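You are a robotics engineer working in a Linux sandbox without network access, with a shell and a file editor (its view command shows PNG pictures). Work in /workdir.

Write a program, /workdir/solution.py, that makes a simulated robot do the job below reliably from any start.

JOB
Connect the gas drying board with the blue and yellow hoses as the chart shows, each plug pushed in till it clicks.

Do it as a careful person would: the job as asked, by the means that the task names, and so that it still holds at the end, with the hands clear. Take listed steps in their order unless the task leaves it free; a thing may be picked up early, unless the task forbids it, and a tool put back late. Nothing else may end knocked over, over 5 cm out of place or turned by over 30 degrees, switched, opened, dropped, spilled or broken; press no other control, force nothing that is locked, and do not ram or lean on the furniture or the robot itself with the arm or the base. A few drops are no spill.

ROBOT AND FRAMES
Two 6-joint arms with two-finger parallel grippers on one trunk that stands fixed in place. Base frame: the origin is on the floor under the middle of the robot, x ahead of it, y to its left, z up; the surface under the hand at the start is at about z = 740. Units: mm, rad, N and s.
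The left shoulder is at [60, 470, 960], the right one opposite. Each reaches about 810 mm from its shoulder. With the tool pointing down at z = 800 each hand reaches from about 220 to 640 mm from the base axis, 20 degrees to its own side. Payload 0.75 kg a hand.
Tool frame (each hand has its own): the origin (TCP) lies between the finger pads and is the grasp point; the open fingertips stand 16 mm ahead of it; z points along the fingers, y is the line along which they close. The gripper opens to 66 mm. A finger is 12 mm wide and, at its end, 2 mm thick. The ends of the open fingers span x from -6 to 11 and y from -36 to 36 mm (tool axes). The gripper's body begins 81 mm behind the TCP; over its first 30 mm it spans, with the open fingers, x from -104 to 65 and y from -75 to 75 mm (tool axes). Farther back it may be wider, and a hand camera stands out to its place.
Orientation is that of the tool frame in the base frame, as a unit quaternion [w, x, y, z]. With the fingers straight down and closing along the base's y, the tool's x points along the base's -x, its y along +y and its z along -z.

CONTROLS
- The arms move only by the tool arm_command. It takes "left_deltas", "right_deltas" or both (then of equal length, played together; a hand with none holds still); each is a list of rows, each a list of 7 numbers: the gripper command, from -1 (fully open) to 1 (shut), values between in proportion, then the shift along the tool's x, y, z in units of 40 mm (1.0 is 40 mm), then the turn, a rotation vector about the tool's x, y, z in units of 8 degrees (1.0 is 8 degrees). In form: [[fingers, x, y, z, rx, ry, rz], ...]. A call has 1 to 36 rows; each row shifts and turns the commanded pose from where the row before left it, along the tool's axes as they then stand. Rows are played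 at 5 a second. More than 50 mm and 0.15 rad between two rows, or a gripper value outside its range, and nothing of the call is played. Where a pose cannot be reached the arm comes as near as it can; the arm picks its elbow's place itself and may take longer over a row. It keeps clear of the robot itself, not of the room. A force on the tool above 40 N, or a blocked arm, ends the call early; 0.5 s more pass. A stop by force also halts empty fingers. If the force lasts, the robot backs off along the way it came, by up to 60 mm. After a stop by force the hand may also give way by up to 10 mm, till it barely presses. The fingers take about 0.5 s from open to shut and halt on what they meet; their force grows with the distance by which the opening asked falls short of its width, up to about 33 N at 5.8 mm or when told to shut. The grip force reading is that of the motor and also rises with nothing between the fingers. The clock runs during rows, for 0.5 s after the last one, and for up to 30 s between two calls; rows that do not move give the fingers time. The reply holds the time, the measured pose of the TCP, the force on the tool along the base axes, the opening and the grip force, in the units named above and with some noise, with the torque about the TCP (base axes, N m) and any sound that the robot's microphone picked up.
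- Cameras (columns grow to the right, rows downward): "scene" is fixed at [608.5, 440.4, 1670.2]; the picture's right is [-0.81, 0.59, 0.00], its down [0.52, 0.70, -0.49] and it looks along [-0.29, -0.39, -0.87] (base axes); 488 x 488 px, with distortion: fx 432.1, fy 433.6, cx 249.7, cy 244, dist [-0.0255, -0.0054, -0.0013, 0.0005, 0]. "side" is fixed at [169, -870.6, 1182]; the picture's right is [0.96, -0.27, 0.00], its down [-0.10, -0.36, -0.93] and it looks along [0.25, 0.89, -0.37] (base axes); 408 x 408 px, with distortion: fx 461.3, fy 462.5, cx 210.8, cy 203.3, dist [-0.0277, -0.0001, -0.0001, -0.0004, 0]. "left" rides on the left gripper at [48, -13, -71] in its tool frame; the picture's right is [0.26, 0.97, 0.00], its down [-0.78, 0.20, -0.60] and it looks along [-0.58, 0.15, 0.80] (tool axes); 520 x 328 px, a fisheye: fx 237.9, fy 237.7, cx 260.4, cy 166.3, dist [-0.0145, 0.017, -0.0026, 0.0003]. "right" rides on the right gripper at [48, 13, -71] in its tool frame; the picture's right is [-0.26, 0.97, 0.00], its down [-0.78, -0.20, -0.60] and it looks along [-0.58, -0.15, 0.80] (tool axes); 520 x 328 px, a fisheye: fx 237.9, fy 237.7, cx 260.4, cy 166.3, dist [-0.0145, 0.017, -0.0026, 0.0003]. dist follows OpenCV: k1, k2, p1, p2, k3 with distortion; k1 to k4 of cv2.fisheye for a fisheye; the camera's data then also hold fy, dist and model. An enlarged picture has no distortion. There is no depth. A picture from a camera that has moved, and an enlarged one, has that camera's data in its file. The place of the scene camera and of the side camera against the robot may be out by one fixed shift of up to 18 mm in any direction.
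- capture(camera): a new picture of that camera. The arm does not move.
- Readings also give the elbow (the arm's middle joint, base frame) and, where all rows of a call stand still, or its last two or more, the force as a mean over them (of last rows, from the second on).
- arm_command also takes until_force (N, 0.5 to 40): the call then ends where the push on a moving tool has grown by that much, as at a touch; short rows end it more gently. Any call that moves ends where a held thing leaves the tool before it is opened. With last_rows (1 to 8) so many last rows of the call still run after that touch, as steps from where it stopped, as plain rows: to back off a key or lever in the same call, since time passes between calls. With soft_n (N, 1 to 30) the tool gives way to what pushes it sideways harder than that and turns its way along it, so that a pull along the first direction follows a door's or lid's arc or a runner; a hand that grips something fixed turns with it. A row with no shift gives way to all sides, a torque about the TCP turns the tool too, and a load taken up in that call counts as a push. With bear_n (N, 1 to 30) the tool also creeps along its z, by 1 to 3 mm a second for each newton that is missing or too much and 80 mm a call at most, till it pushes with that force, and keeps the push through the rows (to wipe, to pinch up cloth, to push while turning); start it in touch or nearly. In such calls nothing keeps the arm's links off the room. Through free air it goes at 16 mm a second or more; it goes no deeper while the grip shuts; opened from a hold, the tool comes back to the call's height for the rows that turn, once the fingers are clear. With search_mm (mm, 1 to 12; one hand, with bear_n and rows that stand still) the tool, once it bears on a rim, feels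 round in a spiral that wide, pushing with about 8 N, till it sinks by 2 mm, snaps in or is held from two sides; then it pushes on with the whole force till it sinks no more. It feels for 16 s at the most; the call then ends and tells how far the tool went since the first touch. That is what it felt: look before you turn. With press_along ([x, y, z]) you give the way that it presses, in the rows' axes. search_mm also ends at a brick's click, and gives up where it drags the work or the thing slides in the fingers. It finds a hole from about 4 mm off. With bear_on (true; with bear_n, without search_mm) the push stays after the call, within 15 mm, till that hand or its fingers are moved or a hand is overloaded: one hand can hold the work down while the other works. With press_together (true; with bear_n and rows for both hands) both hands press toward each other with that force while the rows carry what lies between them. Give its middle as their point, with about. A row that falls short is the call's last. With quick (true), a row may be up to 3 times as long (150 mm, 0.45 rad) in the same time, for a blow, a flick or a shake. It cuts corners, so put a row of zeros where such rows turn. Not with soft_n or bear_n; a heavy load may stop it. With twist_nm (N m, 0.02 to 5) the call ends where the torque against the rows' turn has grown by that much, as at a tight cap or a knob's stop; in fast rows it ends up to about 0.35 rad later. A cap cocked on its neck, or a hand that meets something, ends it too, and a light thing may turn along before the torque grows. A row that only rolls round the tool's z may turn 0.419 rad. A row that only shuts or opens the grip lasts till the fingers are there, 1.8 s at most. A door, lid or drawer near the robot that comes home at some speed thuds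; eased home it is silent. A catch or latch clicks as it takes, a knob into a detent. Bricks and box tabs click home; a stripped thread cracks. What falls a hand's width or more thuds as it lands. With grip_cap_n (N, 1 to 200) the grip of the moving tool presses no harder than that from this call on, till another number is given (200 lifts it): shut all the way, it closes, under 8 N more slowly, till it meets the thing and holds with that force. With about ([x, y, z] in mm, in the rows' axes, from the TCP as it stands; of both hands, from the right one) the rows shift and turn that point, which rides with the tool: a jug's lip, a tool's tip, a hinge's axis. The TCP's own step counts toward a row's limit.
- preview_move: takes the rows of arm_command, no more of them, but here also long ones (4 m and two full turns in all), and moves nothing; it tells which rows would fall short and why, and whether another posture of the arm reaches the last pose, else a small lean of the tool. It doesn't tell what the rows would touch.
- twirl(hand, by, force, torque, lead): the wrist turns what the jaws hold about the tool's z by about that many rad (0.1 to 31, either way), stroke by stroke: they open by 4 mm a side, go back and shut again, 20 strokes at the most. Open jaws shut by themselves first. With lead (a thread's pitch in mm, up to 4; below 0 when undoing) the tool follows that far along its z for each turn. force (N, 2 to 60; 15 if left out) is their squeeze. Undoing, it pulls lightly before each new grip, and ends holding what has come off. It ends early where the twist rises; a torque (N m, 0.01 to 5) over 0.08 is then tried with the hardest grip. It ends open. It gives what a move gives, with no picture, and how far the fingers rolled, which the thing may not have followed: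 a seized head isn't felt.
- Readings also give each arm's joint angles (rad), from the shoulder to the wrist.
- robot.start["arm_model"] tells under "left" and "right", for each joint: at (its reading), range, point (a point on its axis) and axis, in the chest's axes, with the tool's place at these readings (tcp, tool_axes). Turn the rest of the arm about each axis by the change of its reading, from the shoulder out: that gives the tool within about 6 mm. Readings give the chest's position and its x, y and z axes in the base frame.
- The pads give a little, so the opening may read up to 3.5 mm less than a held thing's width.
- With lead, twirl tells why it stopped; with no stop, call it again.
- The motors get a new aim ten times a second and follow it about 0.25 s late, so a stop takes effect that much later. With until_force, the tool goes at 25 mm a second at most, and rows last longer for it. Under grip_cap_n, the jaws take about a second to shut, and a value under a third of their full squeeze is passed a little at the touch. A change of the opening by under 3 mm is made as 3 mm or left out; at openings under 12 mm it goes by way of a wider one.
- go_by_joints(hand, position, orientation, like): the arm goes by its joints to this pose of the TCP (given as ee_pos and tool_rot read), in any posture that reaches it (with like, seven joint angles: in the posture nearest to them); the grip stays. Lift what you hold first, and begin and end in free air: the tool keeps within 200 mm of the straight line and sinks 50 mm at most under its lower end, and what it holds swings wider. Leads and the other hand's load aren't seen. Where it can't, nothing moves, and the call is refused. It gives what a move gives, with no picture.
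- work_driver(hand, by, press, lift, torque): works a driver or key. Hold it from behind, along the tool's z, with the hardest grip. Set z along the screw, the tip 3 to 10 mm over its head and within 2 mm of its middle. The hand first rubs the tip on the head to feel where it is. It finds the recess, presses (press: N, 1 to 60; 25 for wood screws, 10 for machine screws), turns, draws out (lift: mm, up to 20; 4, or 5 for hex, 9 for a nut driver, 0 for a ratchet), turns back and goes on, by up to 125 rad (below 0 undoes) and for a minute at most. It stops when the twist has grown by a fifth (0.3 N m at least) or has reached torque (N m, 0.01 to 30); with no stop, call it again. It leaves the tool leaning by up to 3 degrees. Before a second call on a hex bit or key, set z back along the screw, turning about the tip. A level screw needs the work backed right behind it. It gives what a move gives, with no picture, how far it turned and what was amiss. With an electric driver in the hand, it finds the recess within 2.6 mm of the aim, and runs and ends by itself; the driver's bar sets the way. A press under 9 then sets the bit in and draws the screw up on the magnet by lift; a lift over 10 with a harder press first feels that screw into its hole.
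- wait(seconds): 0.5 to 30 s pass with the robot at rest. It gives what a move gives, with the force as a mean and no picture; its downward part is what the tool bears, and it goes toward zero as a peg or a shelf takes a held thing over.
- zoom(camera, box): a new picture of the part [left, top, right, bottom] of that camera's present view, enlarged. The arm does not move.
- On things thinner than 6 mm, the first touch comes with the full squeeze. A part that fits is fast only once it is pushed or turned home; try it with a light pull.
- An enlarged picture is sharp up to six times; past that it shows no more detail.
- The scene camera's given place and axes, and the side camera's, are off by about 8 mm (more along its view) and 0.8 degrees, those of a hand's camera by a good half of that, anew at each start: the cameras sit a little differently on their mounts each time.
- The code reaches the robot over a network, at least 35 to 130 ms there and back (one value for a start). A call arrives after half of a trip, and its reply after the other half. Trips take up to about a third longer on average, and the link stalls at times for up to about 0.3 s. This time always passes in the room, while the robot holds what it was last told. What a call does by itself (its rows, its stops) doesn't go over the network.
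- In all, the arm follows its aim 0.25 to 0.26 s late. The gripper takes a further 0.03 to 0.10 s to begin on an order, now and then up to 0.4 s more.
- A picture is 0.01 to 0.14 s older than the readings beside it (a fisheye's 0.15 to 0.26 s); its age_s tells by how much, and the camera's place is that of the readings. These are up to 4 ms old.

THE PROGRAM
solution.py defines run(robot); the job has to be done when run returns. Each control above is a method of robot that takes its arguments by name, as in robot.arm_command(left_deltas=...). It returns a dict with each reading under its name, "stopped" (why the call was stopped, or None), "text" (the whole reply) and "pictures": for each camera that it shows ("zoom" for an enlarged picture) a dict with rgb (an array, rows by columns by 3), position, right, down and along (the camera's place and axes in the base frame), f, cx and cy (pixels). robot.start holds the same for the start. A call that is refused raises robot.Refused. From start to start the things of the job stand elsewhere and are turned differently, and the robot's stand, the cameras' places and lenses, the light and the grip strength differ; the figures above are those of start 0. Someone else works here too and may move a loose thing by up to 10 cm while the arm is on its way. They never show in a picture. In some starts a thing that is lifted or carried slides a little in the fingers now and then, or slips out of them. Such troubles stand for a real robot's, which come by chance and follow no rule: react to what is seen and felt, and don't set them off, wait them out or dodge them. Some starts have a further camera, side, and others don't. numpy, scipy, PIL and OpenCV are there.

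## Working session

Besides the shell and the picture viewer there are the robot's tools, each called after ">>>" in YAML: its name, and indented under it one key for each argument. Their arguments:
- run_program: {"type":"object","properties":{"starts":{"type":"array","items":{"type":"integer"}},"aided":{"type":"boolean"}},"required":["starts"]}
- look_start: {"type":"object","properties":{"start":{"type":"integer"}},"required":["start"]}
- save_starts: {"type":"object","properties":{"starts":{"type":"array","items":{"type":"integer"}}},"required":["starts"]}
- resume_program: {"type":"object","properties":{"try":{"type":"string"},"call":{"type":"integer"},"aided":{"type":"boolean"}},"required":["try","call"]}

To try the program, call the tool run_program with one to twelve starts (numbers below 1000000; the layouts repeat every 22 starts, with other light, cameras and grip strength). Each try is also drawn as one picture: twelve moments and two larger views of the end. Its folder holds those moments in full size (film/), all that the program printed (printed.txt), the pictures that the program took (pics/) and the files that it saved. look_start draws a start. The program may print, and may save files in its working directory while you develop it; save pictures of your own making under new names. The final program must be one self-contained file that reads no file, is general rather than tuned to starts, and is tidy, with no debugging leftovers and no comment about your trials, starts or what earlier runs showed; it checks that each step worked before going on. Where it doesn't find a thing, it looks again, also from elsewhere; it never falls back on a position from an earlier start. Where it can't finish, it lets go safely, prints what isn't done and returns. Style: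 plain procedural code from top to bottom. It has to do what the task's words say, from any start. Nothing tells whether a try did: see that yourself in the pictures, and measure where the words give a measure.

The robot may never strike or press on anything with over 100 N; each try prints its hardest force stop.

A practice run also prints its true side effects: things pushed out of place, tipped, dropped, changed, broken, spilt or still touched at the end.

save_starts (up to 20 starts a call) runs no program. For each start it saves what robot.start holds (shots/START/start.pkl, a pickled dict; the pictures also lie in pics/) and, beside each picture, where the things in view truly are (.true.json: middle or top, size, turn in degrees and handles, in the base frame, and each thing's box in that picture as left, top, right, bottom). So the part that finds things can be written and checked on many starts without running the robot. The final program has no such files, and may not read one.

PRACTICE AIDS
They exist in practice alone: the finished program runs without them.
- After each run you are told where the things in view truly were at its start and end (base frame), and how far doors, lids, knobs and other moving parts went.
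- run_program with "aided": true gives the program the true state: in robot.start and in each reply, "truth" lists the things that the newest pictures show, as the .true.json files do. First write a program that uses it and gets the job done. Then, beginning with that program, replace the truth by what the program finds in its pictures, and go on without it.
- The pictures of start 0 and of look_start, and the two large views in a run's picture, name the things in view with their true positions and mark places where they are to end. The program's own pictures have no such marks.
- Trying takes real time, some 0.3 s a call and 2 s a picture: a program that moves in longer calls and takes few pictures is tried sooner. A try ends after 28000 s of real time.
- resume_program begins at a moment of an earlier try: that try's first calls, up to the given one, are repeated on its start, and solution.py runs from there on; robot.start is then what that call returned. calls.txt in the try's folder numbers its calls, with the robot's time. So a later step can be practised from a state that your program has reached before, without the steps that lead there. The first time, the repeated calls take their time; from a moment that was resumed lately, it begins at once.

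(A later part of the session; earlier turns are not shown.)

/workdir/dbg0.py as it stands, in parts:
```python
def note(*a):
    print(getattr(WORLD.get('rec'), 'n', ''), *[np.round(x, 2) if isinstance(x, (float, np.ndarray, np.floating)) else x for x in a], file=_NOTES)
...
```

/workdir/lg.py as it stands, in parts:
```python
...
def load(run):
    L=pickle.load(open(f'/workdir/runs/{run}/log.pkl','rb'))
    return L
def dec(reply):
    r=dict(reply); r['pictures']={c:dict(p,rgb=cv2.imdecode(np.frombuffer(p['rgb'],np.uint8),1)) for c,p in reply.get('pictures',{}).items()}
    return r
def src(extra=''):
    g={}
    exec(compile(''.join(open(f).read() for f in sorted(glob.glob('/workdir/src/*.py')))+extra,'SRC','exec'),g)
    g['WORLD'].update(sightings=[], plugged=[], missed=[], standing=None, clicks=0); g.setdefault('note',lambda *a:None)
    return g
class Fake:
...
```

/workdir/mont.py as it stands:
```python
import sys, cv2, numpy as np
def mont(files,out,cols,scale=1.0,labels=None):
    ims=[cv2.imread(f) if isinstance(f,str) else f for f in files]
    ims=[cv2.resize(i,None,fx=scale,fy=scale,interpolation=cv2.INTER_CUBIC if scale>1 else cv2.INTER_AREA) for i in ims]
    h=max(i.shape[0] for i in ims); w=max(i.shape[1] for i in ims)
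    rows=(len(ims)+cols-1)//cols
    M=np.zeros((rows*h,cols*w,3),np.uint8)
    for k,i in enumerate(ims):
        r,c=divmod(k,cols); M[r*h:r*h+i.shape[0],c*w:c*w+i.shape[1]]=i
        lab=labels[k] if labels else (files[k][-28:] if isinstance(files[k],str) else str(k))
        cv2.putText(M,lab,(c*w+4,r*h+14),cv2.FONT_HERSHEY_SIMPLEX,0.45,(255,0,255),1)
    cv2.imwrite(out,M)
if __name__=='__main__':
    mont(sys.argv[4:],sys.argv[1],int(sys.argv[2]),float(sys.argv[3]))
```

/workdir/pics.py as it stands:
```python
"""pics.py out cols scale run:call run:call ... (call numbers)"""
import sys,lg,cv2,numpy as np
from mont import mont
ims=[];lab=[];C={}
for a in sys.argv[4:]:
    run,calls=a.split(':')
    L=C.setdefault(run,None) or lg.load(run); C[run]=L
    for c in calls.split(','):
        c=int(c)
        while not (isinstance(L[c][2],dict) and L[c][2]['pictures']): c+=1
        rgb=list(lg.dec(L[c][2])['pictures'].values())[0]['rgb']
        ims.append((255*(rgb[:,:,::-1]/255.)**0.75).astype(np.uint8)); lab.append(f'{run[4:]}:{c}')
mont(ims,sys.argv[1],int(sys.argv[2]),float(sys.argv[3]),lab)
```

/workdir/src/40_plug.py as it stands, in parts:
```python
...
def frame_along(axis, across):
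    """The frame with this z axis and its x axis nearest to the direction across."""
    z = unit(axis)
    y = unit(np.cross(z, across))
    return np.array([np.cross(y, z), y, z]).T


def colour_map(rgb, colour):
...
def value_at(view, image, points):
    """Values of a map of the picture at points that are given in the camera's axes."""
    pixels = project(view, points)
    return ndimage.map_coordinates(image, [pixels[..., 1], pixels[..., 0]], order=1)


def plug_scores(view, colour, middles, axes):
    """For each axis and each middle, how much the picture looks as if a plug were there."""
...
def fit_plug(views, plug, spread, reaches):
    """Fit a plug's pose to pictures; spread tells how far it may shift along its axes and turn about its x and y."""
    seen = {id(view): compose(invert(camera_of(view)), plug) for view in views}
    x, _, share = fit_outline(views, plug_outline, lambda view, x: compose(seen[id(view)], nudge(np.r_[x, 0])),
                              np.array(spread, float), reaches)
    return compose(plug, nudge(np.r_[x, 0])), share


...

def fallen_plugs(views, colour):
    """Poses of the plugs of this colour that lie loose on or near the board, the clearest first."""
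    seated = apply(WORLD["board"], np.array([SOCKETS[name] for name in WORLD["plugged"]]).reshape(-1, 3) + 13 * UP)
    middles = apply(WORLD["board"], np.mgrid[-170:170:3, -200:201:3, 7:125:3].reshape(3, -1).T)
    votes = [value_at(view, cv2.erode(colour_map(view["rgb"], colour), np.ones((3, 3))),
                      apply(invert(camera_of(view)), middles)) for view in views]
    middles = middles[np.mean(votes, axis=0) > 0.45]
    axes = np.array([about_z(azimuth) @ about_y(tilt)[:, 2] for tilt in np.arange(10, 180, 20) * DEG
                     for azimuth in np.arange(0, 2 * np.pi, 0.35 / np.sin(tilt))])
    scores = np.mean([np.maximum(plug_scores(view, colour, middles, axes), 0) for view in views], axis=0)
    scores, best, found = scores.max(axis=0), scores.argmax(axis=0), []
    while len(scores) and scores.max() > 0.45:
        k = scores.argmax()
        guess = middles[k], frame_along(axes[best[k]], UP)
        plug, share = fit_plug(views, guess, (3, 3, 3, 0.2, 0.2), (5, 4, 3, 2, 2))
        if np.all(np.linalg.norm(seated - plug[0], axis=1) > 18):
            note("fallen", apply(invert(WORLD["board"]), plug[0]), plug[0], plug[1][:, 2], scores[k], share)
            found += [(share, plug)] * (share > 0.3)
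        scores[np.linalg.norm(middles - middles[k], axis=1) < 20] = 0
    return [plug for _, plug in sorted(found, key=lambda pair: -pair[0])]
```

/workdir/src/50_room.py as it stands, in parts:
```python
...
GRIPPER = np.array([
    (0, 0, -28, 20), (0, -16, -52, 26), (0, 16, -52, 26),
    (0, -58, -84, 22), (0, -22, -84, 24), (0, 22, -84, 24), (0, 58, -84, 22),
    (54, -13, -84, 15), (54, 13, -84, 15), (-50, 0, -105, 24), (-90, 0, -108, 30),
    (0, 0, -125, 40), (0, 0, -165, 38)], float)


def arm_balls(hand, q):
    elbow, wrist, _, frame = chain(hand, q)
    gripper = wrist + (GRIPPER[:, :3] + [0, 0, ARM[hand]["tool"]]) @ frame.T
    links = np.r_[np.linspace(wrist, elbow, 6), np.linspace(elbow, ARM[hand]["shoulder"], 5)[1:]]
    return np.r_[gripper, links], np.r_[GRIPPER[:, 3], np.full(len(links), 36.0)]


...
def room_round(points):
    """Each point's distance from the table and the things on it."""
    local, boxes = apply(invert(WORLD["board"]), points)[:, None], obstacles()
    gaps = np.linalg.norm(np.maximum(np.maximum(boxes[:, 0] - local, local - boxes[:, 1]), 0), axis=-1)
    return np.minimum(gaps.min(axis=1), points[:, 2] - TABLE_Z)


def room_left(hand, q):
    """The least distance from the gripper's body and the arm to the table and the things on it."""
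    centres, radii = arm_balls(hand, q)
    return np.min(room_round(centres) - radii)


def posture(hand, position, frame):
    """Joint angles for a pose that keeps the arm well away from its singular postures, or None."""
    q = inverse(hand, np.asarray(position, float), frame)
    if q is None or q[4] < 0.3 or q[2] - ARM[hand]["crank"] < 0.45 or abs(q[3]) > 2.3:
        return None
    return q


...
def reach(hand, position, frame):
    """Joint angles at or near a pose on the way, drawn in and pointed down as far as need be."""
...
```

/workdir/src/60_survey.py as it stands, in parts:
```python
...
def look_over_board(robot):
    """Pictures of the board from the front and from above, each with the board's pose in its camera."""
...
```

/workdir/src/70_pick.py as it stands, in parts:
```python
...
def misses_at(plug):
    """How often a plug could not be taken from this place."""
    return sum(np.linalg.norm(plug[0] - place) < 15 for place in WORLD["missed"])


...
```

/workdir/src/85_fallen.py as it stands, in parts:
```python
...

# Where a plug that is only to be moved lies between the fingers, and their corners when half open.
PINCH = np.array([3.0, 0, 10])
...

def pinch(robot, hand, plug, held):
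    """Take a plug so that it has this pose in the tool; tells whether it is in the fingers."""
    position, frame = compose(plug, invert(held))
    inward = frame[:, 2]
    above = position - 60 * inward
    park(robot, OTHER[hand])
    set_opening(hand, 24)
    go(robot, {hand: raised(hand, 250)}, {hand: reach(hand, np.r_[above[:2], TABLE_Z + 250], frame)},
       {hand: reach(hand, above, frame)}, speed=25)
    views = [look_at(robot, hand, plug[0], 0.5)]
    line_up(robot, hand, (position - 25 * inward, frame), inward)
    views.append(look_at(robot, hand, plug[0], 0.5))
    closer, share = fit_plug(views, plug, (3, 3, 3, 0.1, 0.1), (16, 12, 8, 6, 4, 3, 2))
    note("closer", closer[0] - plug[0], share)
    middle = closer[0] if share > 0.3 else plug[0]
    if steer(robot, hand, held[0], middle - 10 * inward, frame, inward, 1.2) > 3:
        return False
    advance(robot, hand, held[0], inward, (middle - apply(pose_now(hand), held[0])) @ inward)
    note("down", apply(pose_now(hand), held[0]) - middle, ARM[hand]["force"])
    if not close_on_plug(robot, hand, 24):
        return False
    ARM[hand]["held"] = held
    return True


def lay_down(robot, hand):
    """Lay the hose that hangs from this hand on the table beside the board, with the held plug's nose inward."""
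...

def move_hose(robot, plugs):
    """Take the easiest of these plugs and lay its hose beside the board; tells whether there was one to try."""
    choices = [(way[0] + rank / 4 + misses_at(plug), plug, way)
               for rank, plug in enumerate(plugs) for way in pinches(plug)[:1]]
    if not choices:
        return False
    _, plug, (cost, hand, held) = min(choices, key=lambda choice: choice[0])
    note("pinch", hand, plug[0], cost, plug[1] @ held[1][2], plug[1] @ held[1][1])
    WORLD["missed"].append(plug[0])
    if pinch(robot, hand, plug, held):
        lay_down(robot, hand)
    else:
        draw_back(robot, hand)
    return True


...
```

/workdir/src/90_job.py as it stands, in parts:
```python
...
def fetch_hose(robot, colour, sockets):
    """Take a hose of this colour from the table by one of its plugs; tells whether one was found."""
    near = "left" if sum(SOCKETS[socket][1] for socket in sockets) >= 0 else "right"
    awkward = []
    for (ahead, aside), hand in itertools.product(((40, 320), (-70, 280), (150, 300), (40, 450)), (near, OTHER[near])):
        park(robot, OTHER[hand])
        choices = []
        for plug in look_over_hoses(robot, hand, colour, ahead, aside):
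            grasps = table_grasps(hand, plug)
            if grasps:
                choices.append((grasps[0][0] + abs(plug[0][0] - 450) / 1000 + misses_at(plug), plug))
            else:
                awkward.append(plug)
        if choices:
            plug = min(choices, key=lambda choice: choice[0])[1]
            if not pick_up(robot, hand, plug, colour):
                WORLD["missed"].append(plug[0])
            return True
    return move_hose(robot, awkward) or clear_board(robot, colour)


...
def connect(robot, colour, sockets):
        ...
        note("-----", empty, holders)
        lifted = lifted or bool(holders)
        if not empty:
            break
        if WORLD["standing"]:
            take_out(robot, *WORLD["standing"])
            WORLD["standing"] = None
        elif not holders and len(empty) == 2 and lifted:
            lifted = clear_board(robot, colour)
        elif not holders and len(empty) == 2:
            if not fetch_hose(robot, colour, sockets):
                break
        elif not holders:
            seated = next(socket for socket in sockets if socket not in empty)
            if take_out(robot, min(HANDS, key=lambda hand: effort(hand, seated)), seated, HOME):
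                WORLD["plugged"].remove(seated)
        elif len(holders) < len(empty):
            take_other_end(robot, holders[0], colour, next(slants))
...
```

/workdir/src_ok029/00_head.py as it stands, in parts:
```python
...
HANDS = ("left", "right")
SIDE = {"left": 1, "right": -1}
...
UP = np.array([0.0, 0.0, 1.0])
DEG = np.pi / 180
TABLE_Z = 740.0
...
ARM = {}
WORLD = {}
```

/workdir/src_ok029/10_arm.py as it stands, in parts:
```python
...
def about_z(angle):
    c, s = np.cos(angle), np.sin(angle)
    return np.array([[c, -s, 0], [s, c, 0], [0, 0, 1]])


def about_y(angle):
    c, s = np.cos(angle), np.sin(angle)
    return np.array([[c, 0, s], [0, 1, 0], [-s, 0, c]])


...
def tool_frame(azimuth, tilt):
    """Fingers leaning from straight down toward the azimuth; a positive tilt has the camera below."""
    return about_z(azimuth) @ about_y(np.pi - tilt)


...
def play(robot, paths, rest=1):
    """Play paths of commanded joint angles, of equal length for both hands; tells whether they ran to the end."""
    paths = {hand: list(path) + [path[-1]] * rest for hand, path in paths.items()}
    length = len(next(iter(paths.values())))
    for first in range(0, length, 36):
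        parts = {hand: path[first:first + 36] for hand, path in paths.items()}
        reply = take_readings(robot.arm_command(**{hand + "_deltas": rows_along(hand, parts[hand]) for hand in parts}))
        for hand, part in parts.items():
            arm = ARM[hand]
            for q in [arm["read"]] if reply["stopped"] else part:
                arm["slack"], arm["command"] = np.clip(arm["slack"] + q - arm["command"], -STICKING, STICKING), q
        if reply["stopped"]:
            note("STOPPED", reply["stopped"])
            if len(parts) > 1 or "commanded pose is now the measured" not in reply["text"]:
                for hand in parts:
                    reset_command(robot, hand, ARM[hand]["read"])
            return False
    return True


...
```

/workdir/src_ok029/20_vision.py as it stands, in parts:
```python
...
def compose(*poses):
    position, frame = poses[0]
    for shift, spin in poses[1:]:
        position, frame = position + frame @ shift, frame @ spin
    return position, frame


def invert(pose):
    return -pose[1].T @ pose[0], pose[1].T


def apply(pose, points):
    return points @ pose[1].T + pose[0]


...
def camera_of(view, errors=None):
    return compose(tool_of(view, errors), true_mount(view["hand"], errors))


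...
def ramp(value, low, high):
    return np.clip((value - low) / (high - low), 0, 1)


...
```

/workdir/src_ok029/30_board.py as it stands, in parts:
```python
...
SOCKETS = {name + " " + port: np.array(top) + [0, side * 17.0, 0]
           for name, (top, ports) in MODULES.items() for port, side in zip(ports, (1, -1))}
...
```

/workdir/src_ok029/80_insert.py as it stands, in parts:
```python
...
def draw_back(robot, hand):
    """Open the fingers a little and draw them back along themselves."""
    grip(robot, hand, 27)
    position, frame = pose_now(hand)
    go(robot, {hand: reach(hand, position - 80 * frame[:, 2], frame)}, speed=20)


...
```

```bash
cd /workdir && python - <<'EOF'
def sub(f,a,b):
    s=open(f).read(); assert s.count(a)==1,(f,a,s.count(a)); open(f,'w').write(s.replace(a,b))
f='src/85_fallen.py'
s=open(f).read()
a=s.index('# Where a plug that'); b=s.index('def pinch(')
s=s[:a]+'''# Where a plug that is only to be moved lies between the fingers, and points on their backs when they are half open.
PINCH = np.array([3.0, 0, 10])
FINGER_BACKS = np.array([(3 + across * (5 + 0.28 * back), side * (14 + 0.45 * back), 16 - back)
                         for back in range(0, 50, 8) for across in (-1, 0, 1) for side in (1, -1)])


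def pinches(plug, lean):
    """Ways to take a plug from above however it lies, as (cost, hand, its pose in the tool), best with this lean."""
    ways = []
    for azimuth, tilt, flip, along in itertools.product(np.arange(0, 360, 30) * DEG, np.arange(0, 46, 15) * DEG,
                                                        (1, -1), (0, -4, 4, -8, 8)):
        frame = frame_along(tool_frame(azimuth, tilt)[:, 2], flip * plug[1][:, 2])
        position = plug[0] + along * plug[1][:, 2] - frame @ PINCH
        room = room_round(apply((position, frame), FINGER_BACKS) + 7 * UP).min()
        for hand in HANDS if room > 1 else ():
            low, high = posture(hand, position, frame), posture(hand, position - 60 * frame[:, 2], frame)
            if low is not None and high is not None and room_left(hand, low) > 0:
                cost = abs(tilt - lean) + abs(frame[2, 1]) + abs(along) / 20 + 2 * ramp(-room, -7, 0)
                cost += 0.2 * abs(low[5]) - SIDE[hand] * plug[0][1] / 800
                ways.append((cost, hand, compose(invert((position, frame)), plug)))
    return ways


'''+s[b:]
a=s.index('def move_hose')
s=s[:a]+'''def move_hose(robot, plugs, lean):
    """Take the easiest of these plugs and lay its hose beside the board; tells whether it was taken."""
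    choices = [(cost + misses_at(plug) / 2, hand, plug, held)
               for plug in plugs for cost, hand, held in pinches(plug, lean)]
    if not choices:
        return False
    cost, hand, plug, held = min(choices, key=lambda choice: choice[0])
    note("pinch", hand, plug[0], cost, plug[1] @ held[1][2], plug[1] @ held[1][1])
    if not pinch(robot, hand, plug, held):
        WORLD["missed"].append(plug[0])
        draw_back(robot, hand)
        return False
    lay_down(robot, hand)
    return True


def clear_board(robot, colour):
    """Take a hose of this colour that has fallen on the board off it; tells whether one was taken."""
    for lean in np.array([0, 30, 45]) * DEG:
        plugs = fallen_plugs([view for view, _ in look_over_board(robot)], colour)
        if not plugs:
            break
        if move_hose(robot, plugs, lean):
            return True
    return False


'''
open(f,'w').write(s)
f='src/40_plug.py'
s=open(f).read()
s=s[:s.index('def fallen_plugs')]+'''def fallen_plugs(views, colour):
    """Poses of the plugs of this colour that lie loose on or near the board, from pictures from several sides."""
    grid = np.mgrid[-170:170:3, -200:201:3, 7:125:3].reshape(3, -1).T
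    for socket in WORLD["plugged"]:
        grid = grid[np.linalg.norm((grid - SOCKETS[socket] - 10 * UP) * [1, 1, 0.4], axis=1) > 12]
    middles = apply(WORLD["board"], grid)
    votes = [value_at(view, cv2.erode(colour_map(view["rgb"], colour), np.ones((3, 3))),
                      apply(invert(camera_of(view)), middles)) for view in views]
    middles = middles[np.mean(votes, axis=0) > 0.45]
    axes = np.array([about_z(azimuth) @ about_y(tilt)[:, 2] for tilt in np.arange(10, 180, 20) * DEG
                     for azimuth in np.arange(0, 2 * np.pi, 0.35 / np.sin(tilt))])
    scores = np.mean([np.maximum(plug_scores(view, colour, middles, axes), 0) for view in views], axis=0)
    scores, best, plugs = scores.max(axis=0), scores.argmax(axis=0), []
    while len(scores) and scores.max() > 0.62:
        k = scores.argmax()
        guess = middles[k], frame_along(axes[best[k]], UP)
        plug, share = fit_plug(views, guess, (3, 3, 3, 0.2, 0.2), (5, 4, 3, 2, 2))
        if share > 0.33:
            note("fallen", apply(invert(WORLD["board"]), plug[0]), plug[1][:, 2], scores[k], share)
            plugs.append(plug)
        scores[np.linalg.norm(middles - middles[k], axis=1) < 20] = 0
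    return plugs


'''
open(f,'w').write(s)
sub('src/90_job.py','move_hose(robot, awkward) or','move_hose(robot, awkward, 0) or')
sub('src/90_job.py','''            lifted = clear_board(robot, colour)
''','''            lifted = False
            clear_board(robot, colour)
''')
EOF
grep -E "pinch|closer|STOPPED|blocked|adrift|refused|down|closed|-----" runs/031_start9/notes.txt | awk '$1>=705 && $1<=730' | cut -c1-200; python calls.py 031_start9 706 724 | cut -c1-220; grep -E "." runs/031_start9/notes.txt | awk '$1>=300 && $1<=335' | cut -c1-170
```

```text
706 pinch right [ 361.18 -172.94  780.88] 1.74 [ 0.71  0.   -0.71] [ 0.1  -0.99  0.1 ]
711 closer [-2.7   0.75 -0.68] 0.29
721 ----- ['AIR B', 'CARBON IN'] []
723 adrift right [-1.77 -0.84  0.39  1.32 -0.44  1.73]
706 1420.5 r 15 {} [338.5, -370.5, 1052.1] [8.1, 3.5, 2.9] 65.9 ['stops so far: 1, the hardest at 40 N']
707 1430.0 r 36 {} [300.8, -175.8, 991.6] [1.3, 0.6, 4.7] 24.2 ['stops so far: 1, the hardest at 40 N']
708 1432.6 r 10 {} [300.9, -173.8, 837.1] [-0.1, 1.1, 4.5] 24.2 ['stops so far: 1, the hardest at 40 N']
709 zoom {'camera': 'right', 'box': [141, 0, 379, 194]}
710 1433.5 r 8 {} [300.9, -173.9, 837.0] [0.3, 2.0, 3.7] 24.2 ["right hand out of reach, approached as far as the arm can: row 1 (row 1: the arm would meet the robot's body; short by 12.0 mm and 0.0 rad)", 'stops so far:
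711 zoom {'camera': 'right', 'box': [141, 0, 379, 194]}
712 1434.5 r 13 {} [300.9, -174.0, 836.9] [0.4, 1.5, 3.4] 24.2 ["right hand out of reach, approached as far as the arm can: row 1 (row 1: the arm would meet the robot's body; short by 4.0 mm and 0.0 rad)", 'stops so far:
713 1435.2 r 13 {} [300.9, -174.1, 836.8] [0.1, 1.7, 4.2] 24.2 ["right hand out of reach, approached as far as the arm can: row 1 (row 1: the arm would meet the robot's body; short by 4.0 mm and 0.0 rad)", 'stops so far:
714 1436.0 r 13 {} [300.9, -174.2, 836.7] [-0.4, 1.0, 4.1] 24.2 ["right hand out of reach, approached as far as the arm can: row 1 (row 1: the arm would meet the robot's body; short by 5.0 mm and 0.0 rad)", 'stops so far
715 1436.8 r 13 {} [300.9, -174.2, 836.7] [-1.1, 1.5, 4.8] 24.2 ["right hand out of reach, approached as far as the arm can: row 1 (row 1: the arm would meet the robot's body; short by 4.0 mm and 0.0 rad)", 'stops so far
716 1437.7 r 13 {} [300.9, -174.2, 836.6] [-1.4, -1.0, 5.5] 24.2 ["right hand out of reach, approached as far as the arm can: row 1 (row 1: the arm would meet the robot's body; short by 5.0 mm and 0.017 rad)", 'stops so 
717 1438.5 r 13 {} [300.9, -174.2, 836.6] [-1.5, -1.7, 5.4] 24.2 ["right hand out of reach, approached as far as the arm can: row 1 (row 1: the arm would meet the robot's body; short by 5.0 mm and 0.017 rad)", 'stops so 
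718 1439.3 r 13 {} [300.9, -174.2, 836.6] [-0.8, -1.3, 5.6] 24.2 ["right hand out of reach, approached as far as the arm can: row 1 (row 1: the arm would meet the robot's body; short by 5.0 mm and 0.017 rad)", 'stops so 
719 1440.2 r 13 {} [300.8, -173.3, 836.8] [-2.3, -0.8, 5.6] 24.2 ["right hand out of reach, approached as far as the arm can: row 1 (row 1: the arm would meet the robot's body; short by 4.0 mm and 0.017 rad)", 'stops so 
720 1441.6 r 4 {} [300.8, -174.1, 836.2] [-0.4, -1.5, 4.4] 27.2 ['stops so far: 1, the hardest at 40 N']
721 1446.8 r 33 {} [25.4, -36.3, 1008.5] [4.7, -7.6, 1.6] 27.2 ["right hand out of reach, approached as far as the arm can: row 23 (row 23: the arm would meet the robot's body; short by 17.0 mm and 0.035 rad)", 'stops so
722 1447.7 r 36 {} [25.3, -36.3, 1008.6] [3.8, -5.8, 1.9] 27.2 ["right hand out of reach, approached as far as the arm can: row 1 (row 1: the arm would meet the robot's body; short by 17.0 mm and 0.07 rad)", 'stops so fa
723 1448.5 r 18 {} [25.3, -36.2, 1008.5] [4.0, -6.7, 1.9] 27.2 ["right hand out of reach, approached as far as the arm can: row 1 (row 1: the arm would meet the robot's body; short by 13.0 mm and 0.14 rad)", 'stops so fa
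724 go_by_joints {'hand': 'right', 'position': [340.4503577937124, -370.3331771335627, 1051.2132581548315], 'orientation': [0.0037168319827140797, 0.01342646674449244, 0.9994077631321037, 0.03146487155632917], 'like': [0
300 hanging 1 0.84 [385.21  19.7  994.58] [0.24 0.61 0.76] [0.16 0.84 0.14]
303 closed right 12.5
304 held right 0.81 0.45 [ 2.79 -1.08 -4.04] [-0.02 -0.29 -0.  ]
304 ----- ['METER OUT', 'SILICA IN'] ['left', 'right']
307 socket METER OUT True
307 held right 0.71 0.52 [ 3.28 -0.99 -4.  ] [-0.02 -0.31 -0.  ]
307 tip [ 1.54 -0.64 15.91]
310 steer 1.33 [-0.48  1.24  6.48]
311 socket METER OUT True
311 held right 0.75 0.57 [ 2.89 -0.86 -4.  ] [-0.02 -0.31 -0.  ]
311 tip [0.44 1.48 6.22]
312 steer 1.03 [-0.43 -0.94 -0.26]
313 sunk [ 0.01 -0.15 -2.37] [-2.19 -8.48  7.09]
314 bear 8 [-1.03  0.39  6.12] [ 0.04  0.06 -3.26] 0
315 bear 13 [-1.09 -3.06 11.59] [-0.02 -0.28 -6.74] 0
316 bear 18 [-0.6 -3.5 11.8] [-0.03 -0.24 -6.74] 0
317 wiggle 18 [0.26 9.2  8.36] [ 0.12 -0.08 -7.98] 0
318 bear 22 [-0.5  5.4 10. ] [ 0.12 -0.08 -7.98] 0
319 wiggle 22 [1.39 9.86 6.68] [ 0.02 -0.06 -8.37] 0
320 bear 25 [ 0.4  2.9 11.7] [ 0.   -0.04 -8.38] 0
321 wiggle 25 [-1.44  6.25  8.46] [ 0.06  0.15 -8.96] 0
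322 bear 28 [-1.8  3.8 12.4] [-0.1   0.38 -8.96] 0
323 wiggle 28 [-4.61  1.26 12.33] [ 1.28  0.76 -9.31] 0
324 bear 31 [-4.4 -1.2 17.8] [ 1.26  0.74 -9.42] 0
325 wiggle 31 [-1.9 -4.3 18.7] [ 1.83  0.84 -9.81] 0
326 bear 34 [-1.6 -3.9 17.7] [ 1.81  0.85 -9.82] 0
327 wiggle 34 [-1.9 -3.8 18.3] [  1.97   0.91 -10.14] 0
328 STOPPED stopped in row 28 (right hand): the force on the tool passed its limit at 40 N (the readings are from after the stop); the commanded pose is now the measured 
329 socket METER OUT False
329 held right 0.6 0.57 [ 2.33 -0.62 -3.29] [-0.   -0.35  0.  ]
329 tip [ 1.58  0.43 -8.14]
332 socket METER OUT True
```

```bash
cd /workdir && cat > t39.py <<'EOF'
import lg,glob,sys,numpy as np,re
G=lg.src()
for r in sorted(sum([glob.glob('runs/'+a+'*') for a in sys.argv[1:]],[])):
    run=r[5:]
    try: L=lg.load(run)
    except Exception: continue
    G['read_arms'](lg.Fake(lg.dec(L[0][2]))); out=[]; mn=(1e9,)
    for i,(n,k,x) in enumerate(L[1:],1):
        if isinstance(x,tuple): out.append((i,'REF',x[1][:60])); continue
        m=re.search(r'out of reach.*',x.get('text',''))
        if m: out.append((i,m.group(0)[48:150]))
        for h in('left','right'):
            if h+'_joint angles' in x:
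                w=G['chain'](h,np.array(x[h+'_joint angles'])[G['JOINTS']])[1]
                if np.hypot(*w[:2])<mn[0]: mn=(round(np.hypot(*w[:2])),i,h,w.round())
    print(run,mn,len(out),out[:2])
EOF
python t39.py 026 027 029 031 | cut -c1-300
```

```text
026_start1 (192, 321, 'right', array([ 162., -104., 1129.])) 0 []
026_start17 (188, 161, 'right', array([188.,  -0., 944.])) 0 []
026_start19 (184, 313, 'right', array([ 168.,  -75., 1132.])) 0 []
026_start2 (203, 130, 'left', array([ 164.,  119., 1133.])) 0 []
026_start20 (177, 293, 'right', array([176.,  10., 953.])) 0 []
026_start7 (129, 163, 'right', array([128., -17., 951.])) 0 []
027_start44 (156, 388, 'left', array([154., -24., 949.])) 0 []
027_start47 (182, 469, 'left', array([ 158.,   90., 1130.])) 0 []
027_start52 (157, 166, 'right', array([153., -35., 951.])) 0 []
027_start53 (121, 275, 'right', array([121.,   2., 956.])) 1 [(232, "row 5 (row 5: the arm would meet the robot's body; short by 6.0 mm and 0.0 rad)")]
027_start57 (194, 25, 'right', array([ 192.,   27., 1079.])) 0 []
027_start59 (179, 468, 'left', array([ 154.,   92., 1131.])) 0 []
029_start48 (157, 399, 'left', array([156., -23., 947.])) 0 []
029_start49 (182, 238, 'right', array([ 160.,  -88., 1128.])) 0 []
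029_start50 (195, 372, 'left', array([ 163.,  107., 1126.])) 0 []
029_start54 (136, 405, 'left', array([131., -36., 946.])) 0 []
029_start55 (200, 379, 'left', array([ 166.,  113., 1136.])) 0 []
029_start58 (204, 295, 'right', array([ 165., -120., 1131.])) 0 []
029_start60 (162, 394, 'left', array([161., -18., 952.])) 0 []
029_start62 (122, 325, 'right', array([121.,  19., 951.])) 0 []
029_start65 (200, 270, 'right', array([ 186.,  -74., 1133.])) 0 []
031_start13 (191, 242, 'right', array([ 182.,  -57., 1128.])) 0 []
031_start15 (224, 308, 'right', array([223., -25., 950.])) 0 []
031_start9 (122, 491, 'right', array([118.,  31., 965.])) 20 [(316, "row 1 (row 1: the arm would meet the robot's body; short by 9.0 mm and 0.017 rad)"), (318, "row 1 (row 1: the arm would meet the robot's body; short by 4.0 mm and 0.0 rad)")]
```

```bash
cd /workdir && cat > t40.py <<'EOF'
import lg,numpy as np,re
np.set_printoptions(suppress=True,precision=2,linewidth=220)
G=lg.src()
for run,calls in (('031_start9',[312,313,314,315,316,318,327,328,491,710,721]),('027_start53',[231,232,233,275]),('026_start7',[163]),('029_start62',[325])):
    L=lg.load(run); G['read_arms'](lg.Fake(lg.dec(L[0][2])))
    for i in calls:
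        n,k,x=L[i]; h='right'; q=np.array(x[h+'_joint angles'])[G['JOINTS']]; e,w,f,fr=G['chain'](h,q)
        m=re.search(r'out of reach.*',x['text'])
        print(run,i,'elb',e.round(),'wr',w.round(),'tcp',np.array(x[h+'_ee_pos']).round(),'z',fr[:,2],'x',fr[:,0],q,m and m.group(0)[80:130])
EOF
python t40.py | cut -c1-260; python pics.py v/a.png 2 1.3 031_start9:0,260
```

```text
031_start9 312 elb [ 116. -206. 1104.] wr [159.   2. 892.] tcp [346.   1. 820.] z [ 0.93 -0.   -0.36] x [-0.36  0.   -0.93] [ 1.36  0.89  1.47 -1.44  1.17  2.29] None
031_start9 313 elb [ 116. -205. 1102.] wr [159.   1. 889.] tcp [346.   2. 818.] z [ 0.93  0.   -0.36] x [-0.36 -0.   -0.93] [ 1.36  0.89  1.47 -1.45  1.17  2.3 ] None
031_start9 314 elb [ 116. -205. 1101.] wr [160.   2. 888.] tcp [346.   2. 817.] z [ 0.94  0.   -0.35] x [-0.35 -0.   -0.94] [ 1.36  0.9   1.47 -1.45  1.17  2.29] None
031_start9 315 elb [ 117. -204. 1100.] wr [160.   2. 886.] tcp [346.   2. 814.] z [ 0.93 -0.   -0.36] x [-0.36 -0.   -0.93] [ 1.36  0.9   1.46 -1.45  1.17  2.3 ] None
031_start9 316 elb [ 117. -204. 1100.] wr [160.   2. 886.] tcp [346.   2. 814.] z [ 0.93 -0.   -0.36] x [-0.36 -0.01 -0.93] [ 1.36  0.9   1.46 -1.45  1.17  2.29]  the robot's body; short by 9.0 mm and 0.017 rad)
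031_start9 318 elb [ 118. -210. 1110.] wr [161. -16. 884.] tcp [347.   1. 813.] z [ 0.93  0.09 -0.36] x [-0.36 -0.05 -0.93] [ 1.35  0.86  1.55 -1.54  1.09  2.34]  the robot's body; short by 4.0 mm and 0.0 rad)
031_start9 327 elb [ 126. -220. 1124.] wr [170. -51. 881.] tcp [351.  -1. 812.] z [ 0.9   0.25 -0.35] x [-0.33 -0.09 -0.94] [ 1.31  0.81  1.71 -1.79  0.98  2.5 ]  the robot's body; short by 5.0 mm and 0.035 rad)
031_start9 328 elb [ 133. -228. 1132.] wr [178. -80. 875.] tcp [352.  -3. 813.] z [ 0.87  0.39 -0.32] x [-0.28 -0.15 -0.95] [ 1.28  0.78  1.82 -2.05  0.94  2.61] None
031_start9 491 elb [  89. -218. 1130.] wr [118.  31. 965.] tcp [277.  34. 844.] z [ 0.79  0.02 -0.61] x [-0.61  0.02 -0.79] [ 1.46  0.78  1.37 -1.05  1.13  2.02] None
031_start9 710 elb [ 108. -334. 1230.] wr [ 164. -172.  983.] tcp [ 301. -174.  837.] z [ 0.68 -0.01 -0.73] x [0.73 0.07 0.68] [ 1.23  0.29  2.24 -1.22  0.76 -0.97]  the robot's body; short by 12.0 mm and 0.0 rad)
031_start9 721 elb [ -48. -274. 1169.] wr [-174.  -44. 1023.] tcp [  25.  -36. 1008.] z [ 1.    0.04 -0.07] x [0.05 0.4  0.91] [ 2.07  0.62  1.45 -1.26  1.93 -1.4 ] et the robot's body; short by 17.0 mm and 0.035 ra
027_start53 231 elb [  55. -472. 1266.] wr [ 341. -383. 1244.] tcp [ 338. -372. 1045.] z [-0.01  0.05 -1.  ] x [-1.    0.03  0.01] [ 0.3  -0.21  1.85  0.05  1.5   0.33] None
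027_start53 232 elb [  54. -472. 1266.] wr [ 340. -383. 1245.] tcp [ 338. -372. 1045.] z [-0.01  0.05 -1.  ] x [-1.    0.03  0.01] [ 0.3  -0.21  1.85  0.05  1.5   0.33]  the robot's body; short by 6.0 mm and 0.0 rad)
027_start53 233 elb [  54. -472. 1266.] wr [ 340. -383. 1245.] tcp [ 338. -372. 1045.] z [-0.01  0.05 -1.  ] x [-1.    0.03  0.01] [ 0.3  -0.21  1.85  0.05  1.5   0.33] None
027_start53 275 elb [  91. -229. 1146.] wr [121.   2. 956.] tcp [278.  -1. 834.] z [ 0.79 -0.01 -0.62] x [-0.62  0.01 -0.79] [ 1.44  0.72  1.53 -1.07  1.09  2.09] None
026_start7 163 elb [  95. -236. 1153.] wr [128. -17. 951.] tcp [294. -11. 839.] z [ 0.83  0.03 -0.56] x [-0.56 -0.04 -0.83] [ 1.42  0.69  1.62 -1.2   1.06  2.14] None
029_start62 325 elb [  91. -219. 1132.] wr [121.  19. 951.] tcp [287.  34. 842.] z [ 0.83  0.07 -0.55] x [-0.55 -0.06 -0.84] [ 1.45  0.78  1.44 -1.18  1.08  2.04] None
```

View /workdir/v/a.png

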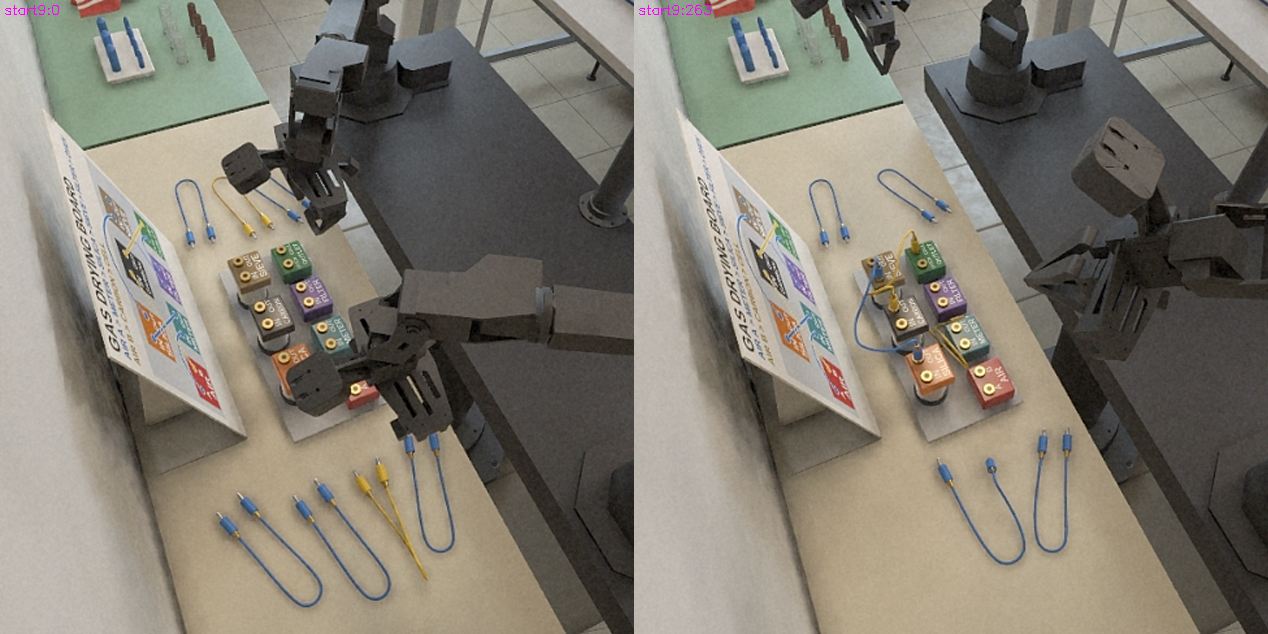

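```bash
cd /workdir && sed -i "s/h='right'; q=/h='left'; q=/; s/for run,calls in .*/for run,calls in (('031_start9',[312,316,328,710]),('027_start53',[231,232,233])):/" t40.py && python t40.py | cut -c1-260; grep -E "." runs/027_start53/notes.txt | awk '$1>=222 && $1<=236' | cut -c1-150;  grep -E "." runs/031_start9/notes.txt | awk '$1>=326 && $1<=350' | cut -c1-130
```

```text
031_start9 312 elb [ 112.  436. 1259.] wr [ 310.  308. 1073.] tcp [335. 147. 958.] z [ 0.13 -0.8  -0.58] x [-0.09  0.57 -0.81] [ 0.57  0.01  2.23  1.38  0.67 -1.91] None
031_start9 316 elb [ 112.  436. 1259.] wr [ 310.  309. 1073.] tcp [335. 148. 957.] z [ 0.13 -0.8  -0.58] x [-0.09  0.57 -0.81] [ 0.57  0.01  2.23  1.38  0.67 -1.91]  the robot's body; short by 9.0 mm and 0.017 rad)
031_start9 328 elb [ 113.  436. 1259.] wr [ 310.  309. 1072.] tcp [335. 148. 955.] z [ 0.13 -0.8  -0.58] x [-0.09  0.58 -0.81] [ 0.57  0.01  2.23  1.38  0.67 -1.91] None
031_start9 710 elb [  61.  470. 1266.] wr [ 345.  378. 1245.] tcp [ 338.  383. 1045.] z [-0.04  0.03 -1.  ] x [-1.    0.01  0.04] [ 0.31 -0.19  1.83 -0.01  1.54  0.3 ]  the robot's body; short by 12.0 mm and 0.0 rad)
027_start53 231 elb [ 125.  250. 1162.] wr [170.  97. 908.] tcp [346. 104. 814.] z [ 0.88  0.04 -0.47] x [-0.47  0.01 -0.88] [ 1.28  0.65  1.93 -1.49  1.03  2.47] None
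027_start53 232 elb [  87.  260. 1181.] wr [108.  96. 931.] tcp [284. 106. 837.] z [ 0.88  0.05 -0.47] x [-0.48  0.03 -0.88] [ 1.44  0.57  1.99 -1.34  1.13  2.42]  the robot's body; short by 6.0 mm and 0.0 rad)
027_start53 233 elb [  67.  468. 1266.] wr [ 351.  379. 1235.] tcp [ 343.  385. 1035.] z [-0.04  0.03 -1.  ] x [-1.    0.01  0.04] [ 0.3  -0.17  1.85 -0.02  1.52  0.29] None
222 steer 0.34 [0.32 0.13 7.51]
223 socket AIR B True
223 held left 0.73 0.61 [-1.29 -0.48 -1.22] [-0.   -0.12 -0.  ]
223 tip [0.35 0.35 7.71]
225 steer 0.33 [-0.03 -0.33  2.46]
226 sunk [ 0.39  0.11 -4.26] [-4.05 10.18 10.26]
227 bear 8 [-2.39  2.28  8.09] [ 0.39  0.16 -4.36] 0
228 bear 13 [-0.76  0.11  9.98] [ 0.4   0.18 -6.65] 0
229 bear 18 [ 0.46 -0.33 16.97] [  0.48   0.45 -11.54] 1
233 ----- [] []
234 ===== blue ['METER OUT', 'SILICA IN']
234 ----- ['METER OUT', 'SILICA IN'] []
236 plugs left blue [567.07 227.25 113.02   1.22   0.53] [604.4  242.81 113.21   1.22   0.55] [264.33 245.86  79.58   1.18   0.57] [303.21 235.04  76.
326 bear 34 [-1.6 -3.9 17.7] [ 1.81  0.85 -9.82] 0
327 wiggle 34 [-1.9 -3.8 18.3] [  1.97   0.91 -10.14] 0
328 STOPPED stopped in row 28 (right hand): the force on the tool passed its limit at 40 N (the readings are from after the stop);
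329 socket METER OUT False
329 held right 0.6 0.57 [ 2.33 -0.62 -3.29] [-0.   -0.35  0.  ]
329 tip [ 1.58  0.43 -8.14]
332 socket METER OUT True
336 closed right 12.3
337 held right 0.59 0.43 [ 1.21 -0.81 -0.07] [ 0.01 -0.01  0.  ]
338 bear 8 [-2.31 -1.68  8.69] [ 0.04 -0.05 -9.68] 0
339 bear 13 [-0.89  0.42 12.34] [ 0.04  0.06 -9.78] 0
340 bear 18 [ 0.06  5.85 17.26] [ -0.04   0.35 -11.15] 0
341 wiggle 18 [ 0.47  7.56 16.5 ] [ -0.19  -0.13 -13.41] 1
345 ----- ['SILICA IN'] ['left']
348 socket SILICA IN True
348 held left 0.82 0.64 [-2.72  0.41  1.4 ] [-0.   -0.03 -0.  ]
348 tip [-1.4  -1.33 14.94]
350 steer 0.61 [-0.2  -0.58  7.06]
```

```bash
cd /workdir && python - <<'EOF'
def sub(f,a,b):
    s=open(f).read(); assert s.count(a)==1,(f,a,s.count(a)); open(f,'w').write(s.replace(a,b))
sub('src/10_arm.py','''        for hand, part in parts.items():
            arm = ARM[hand]
            for q in [arm["read"]] if reply["stopped"] else part:
''','''        cut_short = reply["stopped"] or "out of reach" in reply["text"]
        for hand, part in parts.items():
            arm = ARM[hand]
            for q in [arm["read"]] if cut_short else part:
''')
sub('src/10_arm.py','''        if reply["stopped"]:
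            note("STOPPED", reply["stopped"])
''','''        if cut_short:
            note("STOPPED", reply["stopped"] or "short")
''')
sub('src/50_room.py','''    links = np.r_[np.linspace(wrist, elbow, 6), np.linspace(elbow, ARM[hand]["shoulder"], 5)[1:]]
    return np.r_[gripper, links], np.r_[GRIPPER[:, 3], np.full(len(links), 36.0)]
''','''    return np.r_[gripper, np.linspace(wrist, elbow, 6)], np.r_[GRIPPER[:, 3], np.full(6, 36.0)]
''')
sub('src/50_room.py','''def arm_balls(hand, q):
''','''def arm_balls(hand, q):
    """Centres and radii of balls that fill the gripper and the forearm."""
''')
sub('src/50_room.py','''    (0, 0, -125, 40), (0, 0, -165, 38)], float)
''','''    (0, 0, -125, 40), (0, 0, -165, 38)], float)
# The robot's own stand takes up the room behind this x and under this z.
STAND = np.array([130.0, 900.0])
''')
sub('src/50_room.py','''    """Each point's distance from the table and the things on it."""''','''    """Each point's distance from the robot's stand, the table and the things on it."""''')
sub('src/50_room.py','''    return np.minimum(gaps.min(axis=1), points[:, 2] - TABLE_Z)
''','''    stand = np.linalg.norm(np.maximum(points[:, ::2] - STAND, 0), axis=1)
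    return np.min([gaps.min(axis=1), stand, points[:, 2] - TABLE_Z], axis=0)
''')
sub('src/50_room.py','''    """The least distance from the gripper's body and the arm to the table and the things on it."""''','''    """The least room round the gripper's body and the forearm."""''')
s=open('e15.py').read()
s=s[:s.index('DROPS = ')]+"DROPS = [(0, 'carry', 0.7, 2, 0), (1, 'carry', 0.6, 1, 0, 1), (2, 'carry', 0.8, 2, 1), (3, 'carry', 0.9, 1, 0, 1), (4, 'take_other_end', 0.5, 1, 0), (5, 'carry', 0.5, 1, 0, 1), (6, 'carry', 0.8, 1, 0, 1)]\n"
open('e15.py','w').write(s)
EOF
./mk.sh e15.py; cat sm.py | head -40
```

```text
"""sm.py run... : short summary of notes"""
import sys,re
for run in sys.argv[1:]:
    T=open(f'/workdir/runs/{run}/notes.txt').read().split('\n'); print('##',run,open(f'/workdir/runs/{run}/printed.txt').read()[-300:].strip())
    line='';last=None
    for l in T:
        w=l.split()
        if len(w)<2: continue
        if w[1]=='=====': print(line); line=f'{w[0]} '+re.sub(r"[\[\]',]",'',' '.join(w[3:]))+': '
        elif w[1]=='-----': line+=f' |{w[0]}'+''.join(h[0] for h in('left','right') if h in l)
        elif w[1] in('bear','wiggle'):
            last=l
            if w[-1]!='0': line+=f' click{w[2]}'+'w'*(w[1]=='wiggle')
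            elif w[2]=='34' and w[1]=='wiggle': line+=' NOCLICK'
        elif w[1] in('STOPPED','refused','adrift','blocked'): line+=' <<'+l[:200]+'>>'
        elif w[1]=='seen' and max(float(x) for x in re.findall(r'\d+\.\d*',l))<0.75: line+=' <<'+l+'>>'
        elif w[1]=='spare': line+=' spare'
        elif w[1]=='closed' and not 11<float(w[3])<14: line+=' closed'+w[3]
        elif w[1]=='held':
            v=[float(x) for x in re.findall(r'-?\d+\.?\d*',l.split(w[2],1)[1])]
            if v[0]<0.36: line+=f' UNSEEN@{w[0]}'
            elif abs(v[4])>2.5 or abs(v[6])>0.12 or abs(v[2])>4.5: line+=f' slid@{w[0]}({v[2]},{v[4]},{v[6]})'
        elif w[1]=='socket' and w[-1]=='False': line+=f' noboard@{w[0]}'
    print(line)
```

>>> run_program:
  starts: [9,15,13]

```text
start 9: the program ran to its end; ended at 2710 s after 1442 calls; force stops 2, the hardest at 40 N; side effects: none; picture: runs/032_start9/film.png
truly, at the start (base frame, mm): blue gas hose middle [308.0, 336.0, 743.0]; blue hose plug middle [261.0, 249.0, 747.0], turned 159.0 degrees; blue hose plug middle [299.0, 238.0, 747.0], turned -8.0 degrees; blue gas hose middle [316.0, -364.0, 743.0]; blue hose plug middle [260.0, -284.0, 747.0], turned 26.0 degrees; blue hose plug middle [297.0, -268.0, 747.0], turned -160.0 degrees; blue gas hose middle [445.0, 356.0, 743.0]; blue hose plug middle [450.0, 258.0, 747.0], turned -170.0 degrees; blue hose plug middle [489.0, 268.0, 747.0], turned 19.0 degrees; blue gas hose middle [477.0, -383.0, 743.0]; blue hose plug middle [463.0, -286.0, 747.0], turned -1.0 degrees; blue hose plug middle [503.0, -289.0, 747.0], turned 173.0 degrees; blue gas hose middle [542.0, 329.0, 743.0]; blue hose plug middle [562.0, 233.0, 747.0], turned -161.0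 degrees; blue hose plug middle [599.0, 248.0, 747.0], turned 28.0 degrees; yellow gas hose middle [371.0, 359.0, 755.0]
truly, at the end (base frame, mm): blue gas hose middle [386.0, 87.0, 876.0]; blue hose plug middle [352.0, 46.0, 800.0], turned -16.0 degrees; blue hose plug middle [348.0, 136.0, 800.0], turned -168.0 degrees; blue gas hose middle [311.0, -364.0, 743.0]; blue hose plug middle [260.0, -283.0, 747.0], turned 20.0 degrees; blue hose plug middle [292.0, -266.0, 747.0], turned -161.0 degrees; blue gas hose middle [470.0, -1.0, 871.0]; blue hose plug middle [441.0, 70.0, 855.0], turned 174.0 degrees; blue hose plug middle [447.0, -95.0, 855.0], turned 15.0 degrees; blue gas hose middle [377.0, -297.0, 759.0]; blue hose plug middle [402.0, -272.0, 747.0], turned -152.0 degrees; blue hose plug middle [451.0, -305.0, 747.0], turned 138.0 degrees; blue gas hose middle [421.0, 86.0, 854.0]; blue hose plug middle [353.0, 12.0, 800.0], turned 172.0 degrees; blue hose plug middle [440.0, 104.0, 855.0], turned -12.0 degrees; yellow gas hose middle [381.0, 36.0, 852.0]
Not done: the blue hose from SIEVE OUT to FILTER IN.
Not done: the blue hose from FILTER OUT to OUTLET OVEN.

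start 15: the program ran to its end; ended at 4553 s after 2182 calls; force stops 24, the hardest at 42 N; side effects: gb blue1 hose a on the floor; gb blue2 hose b is still touched; gb blue2 hose is still touched; picture: runs/032_start15/film.png
truly, at the start (base frame, mm): blue gas hose middle [385.0, 312.0, 743.0]; blue hose plug middle [375.0, 214.0, 747.0], turned -179.0 degrees; blue hose plug middle [415.0, 218.0, 747.0], turned 11.0 degrees; blue gas hose middle [425.0, -395.0, 743.0]; blue hose plug middle [382.0, -307.0, 747.0], turned 17.0 degrees; blue hose plug middle [420.0, -297.0, 747.0], turned -169.0 degrees; blue gas hose middle [539.0, 353.0, 743.0]; blue hose plug middle [547.0, 255.0, 747.0], turned -168.0 degrees; blue hose plug middle [586.0, 266.0, 747.0], turned 21.0 degrees; blue gas hose middle [595.0, -402.0, 743.0]; blue hose plug middle [554.0, -312.0, 747.0], turned 16.0 degrees; blue hose plug middle [593.0, -304.0, 747.0], turned -170.0 degrees; blue gas hose middle [679.0, 340.0, 743.0]; blue hose plug middle [642.0, 249.0, 747.0], turned 165.0 degrees; blue hose plug middle [681.0, 242.0, 747.0], turned -6.0 degrees; yellow gas hose middle [475.0, 315.0, 743.0]
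truly, at the end (base frame, mm): blue gas hose middle [597.0, 1.0, 915.0]; blue hose plug middle [570.0, -89.0, 855.0], turned 42.0 degrees; blue hose plug middle [549.0, 76.0, 855.0], turned 179.0 degrees; blue gas hose middle [168.0, -83.0, 48.0]; blue hose plug middle [196.0, -118.0, 10.0], turned 70.0 degrees; blue hose plug middle [121.0, -156.0, 51.0], turned 55.0 degrees; blue gas hose middle [398.0, 397.0, 1077.0]; blue hose plug middle [406.0, 410.0, 927.0], turned -114.0 degrees; blue hose plug middle [389.0, 353.0, 1151.0], turned 114.0 degrees; blue gas hose middle [536.0, 22.0, 879.0]; blue hose plug middle [466.0, 10.0, 800.0], turned 10.0 degrees; blue hose plug middle [545.0, 109.0, 855.0], turned -159.0 degrees; blue gas hose middle [496.0, 116.0, 847.0]; blue hose plug middle [451.0, 133.0, 800.0], turned 174.0 degrees; blue hose plug middle [462.0, 44.0, 801.0], turned 1.0 degrees; yellow gas hose middle [537.0, 54.0, 850.0]
Not done: the blue hose from SIEVE OUT to FILTER IN.
Not done: the blue hose from FILTER OUT to OUTLET OVEN.

start 13: the program ran to its end; ended at 4993 s after 2838 calls; force stops 211, the hardest at 63 N; side effects: gb board was pushed out of place; picture: runs/032_start13/film.png
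truly, at the start (base frame, mm): blue gas hose middle [336.0, 502.0, 743.0]; blue hose plug middle [304.0, 409.0, 747.0], turned 168.0 degrees; blue hose plug middle [344.0, 404.0, 747.0], turned -3.0 degrees; blue gas hose middle [325.0, -237.0, 743.0]; blue hose plug middle [309.0, -140.0, 747.0], turned 1.0 degrees; blue hose plug middle [349.0, -142.0, 747.0], turned 175.0 degrees; blue gas hose middle [528.0, 477.0, 743.0]; blue hose plug middle [491.0, 386.0, 747.0], turned 165.0 degrees; blue hose plug middle [531.0, 379.0, 747.0], turned -6.0 degrees; blue gas hose middle [563.0, -249.0, 743.0]; blue hose plug middle [536.0, -154.0, 747.0], turned 7.0 degrees; blue hose plug middle [576.0, -151.0, 747.0], turned -179.0 degrees; blue gas hose middle [627.0, 456.0, 743.0]; blue hose plug middle [574.0, 373.0, 747.0], turned 155.0 degrees; blue hose plug middle [612.0, 359.0, 747.0], turned -16.0 degrees; yellow gas hose middle [455.0, 465.0, 743.0]
truly, at the end (base frame, mm): blue gas hose middle [381.0, 347.0, 846.0]; blue hose plug middle [426.0, 400.0, 855.0], turned -16.0 degrees; blue hose plug middle [313.0, 344.0, 800.0], turned 157.0 degrees; blue gas hose middle [517.0, -113.0, 751.0]; blue hose plug middle [475.0, -31.0, 747.0], turned -1.0 degrees; blue hose plug middle [481.0, -114.0, 747.0], turned -56.0 degrees; blue gas hose middle [402.0, 297.0, 838.0]; blue hose plug middle [415.0, 367.0, 855.0], turned 142.0 degrees; blue hose plug middle [362.0, 210.0, 855.0], turned -2.0 degrees; blue gas hose middle [247.0, 194.0, 746.0]; blue hose plug middle [257.0, 124.0, 688.0], turned 94.0 degrees; blue hose plug middle [205.0, 256.0, 675.0], turned -58.0 degrees; blue gas hose middle [326.0, 366.0, 821.0]; blue hose plug middle [323.0, 376.0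, 800.0], turned 156.0 degrees; blue hose plug middle [352.0, 462.0, 800.0], turned 11.0 degrees; yellow gas hose middle [351.0, 331.0, 817.0]
Not done: the blue hose from SILICA OUT to SIEVE IN.
Not done: the yellow hose from CARBON OUT to OUTLET CELL.
Not done: the yellow hose from AIR B to CARBON IN.
Not done: the blue hose from METER OUT to SILICA IN.
Not done: the blue hose from AIR A to METER IN.
Not done: the blue hose from SIEVE OUT to FILTER IN.
Not done: the blue hose from FILTER OUT to OUTLET OVEN.
```

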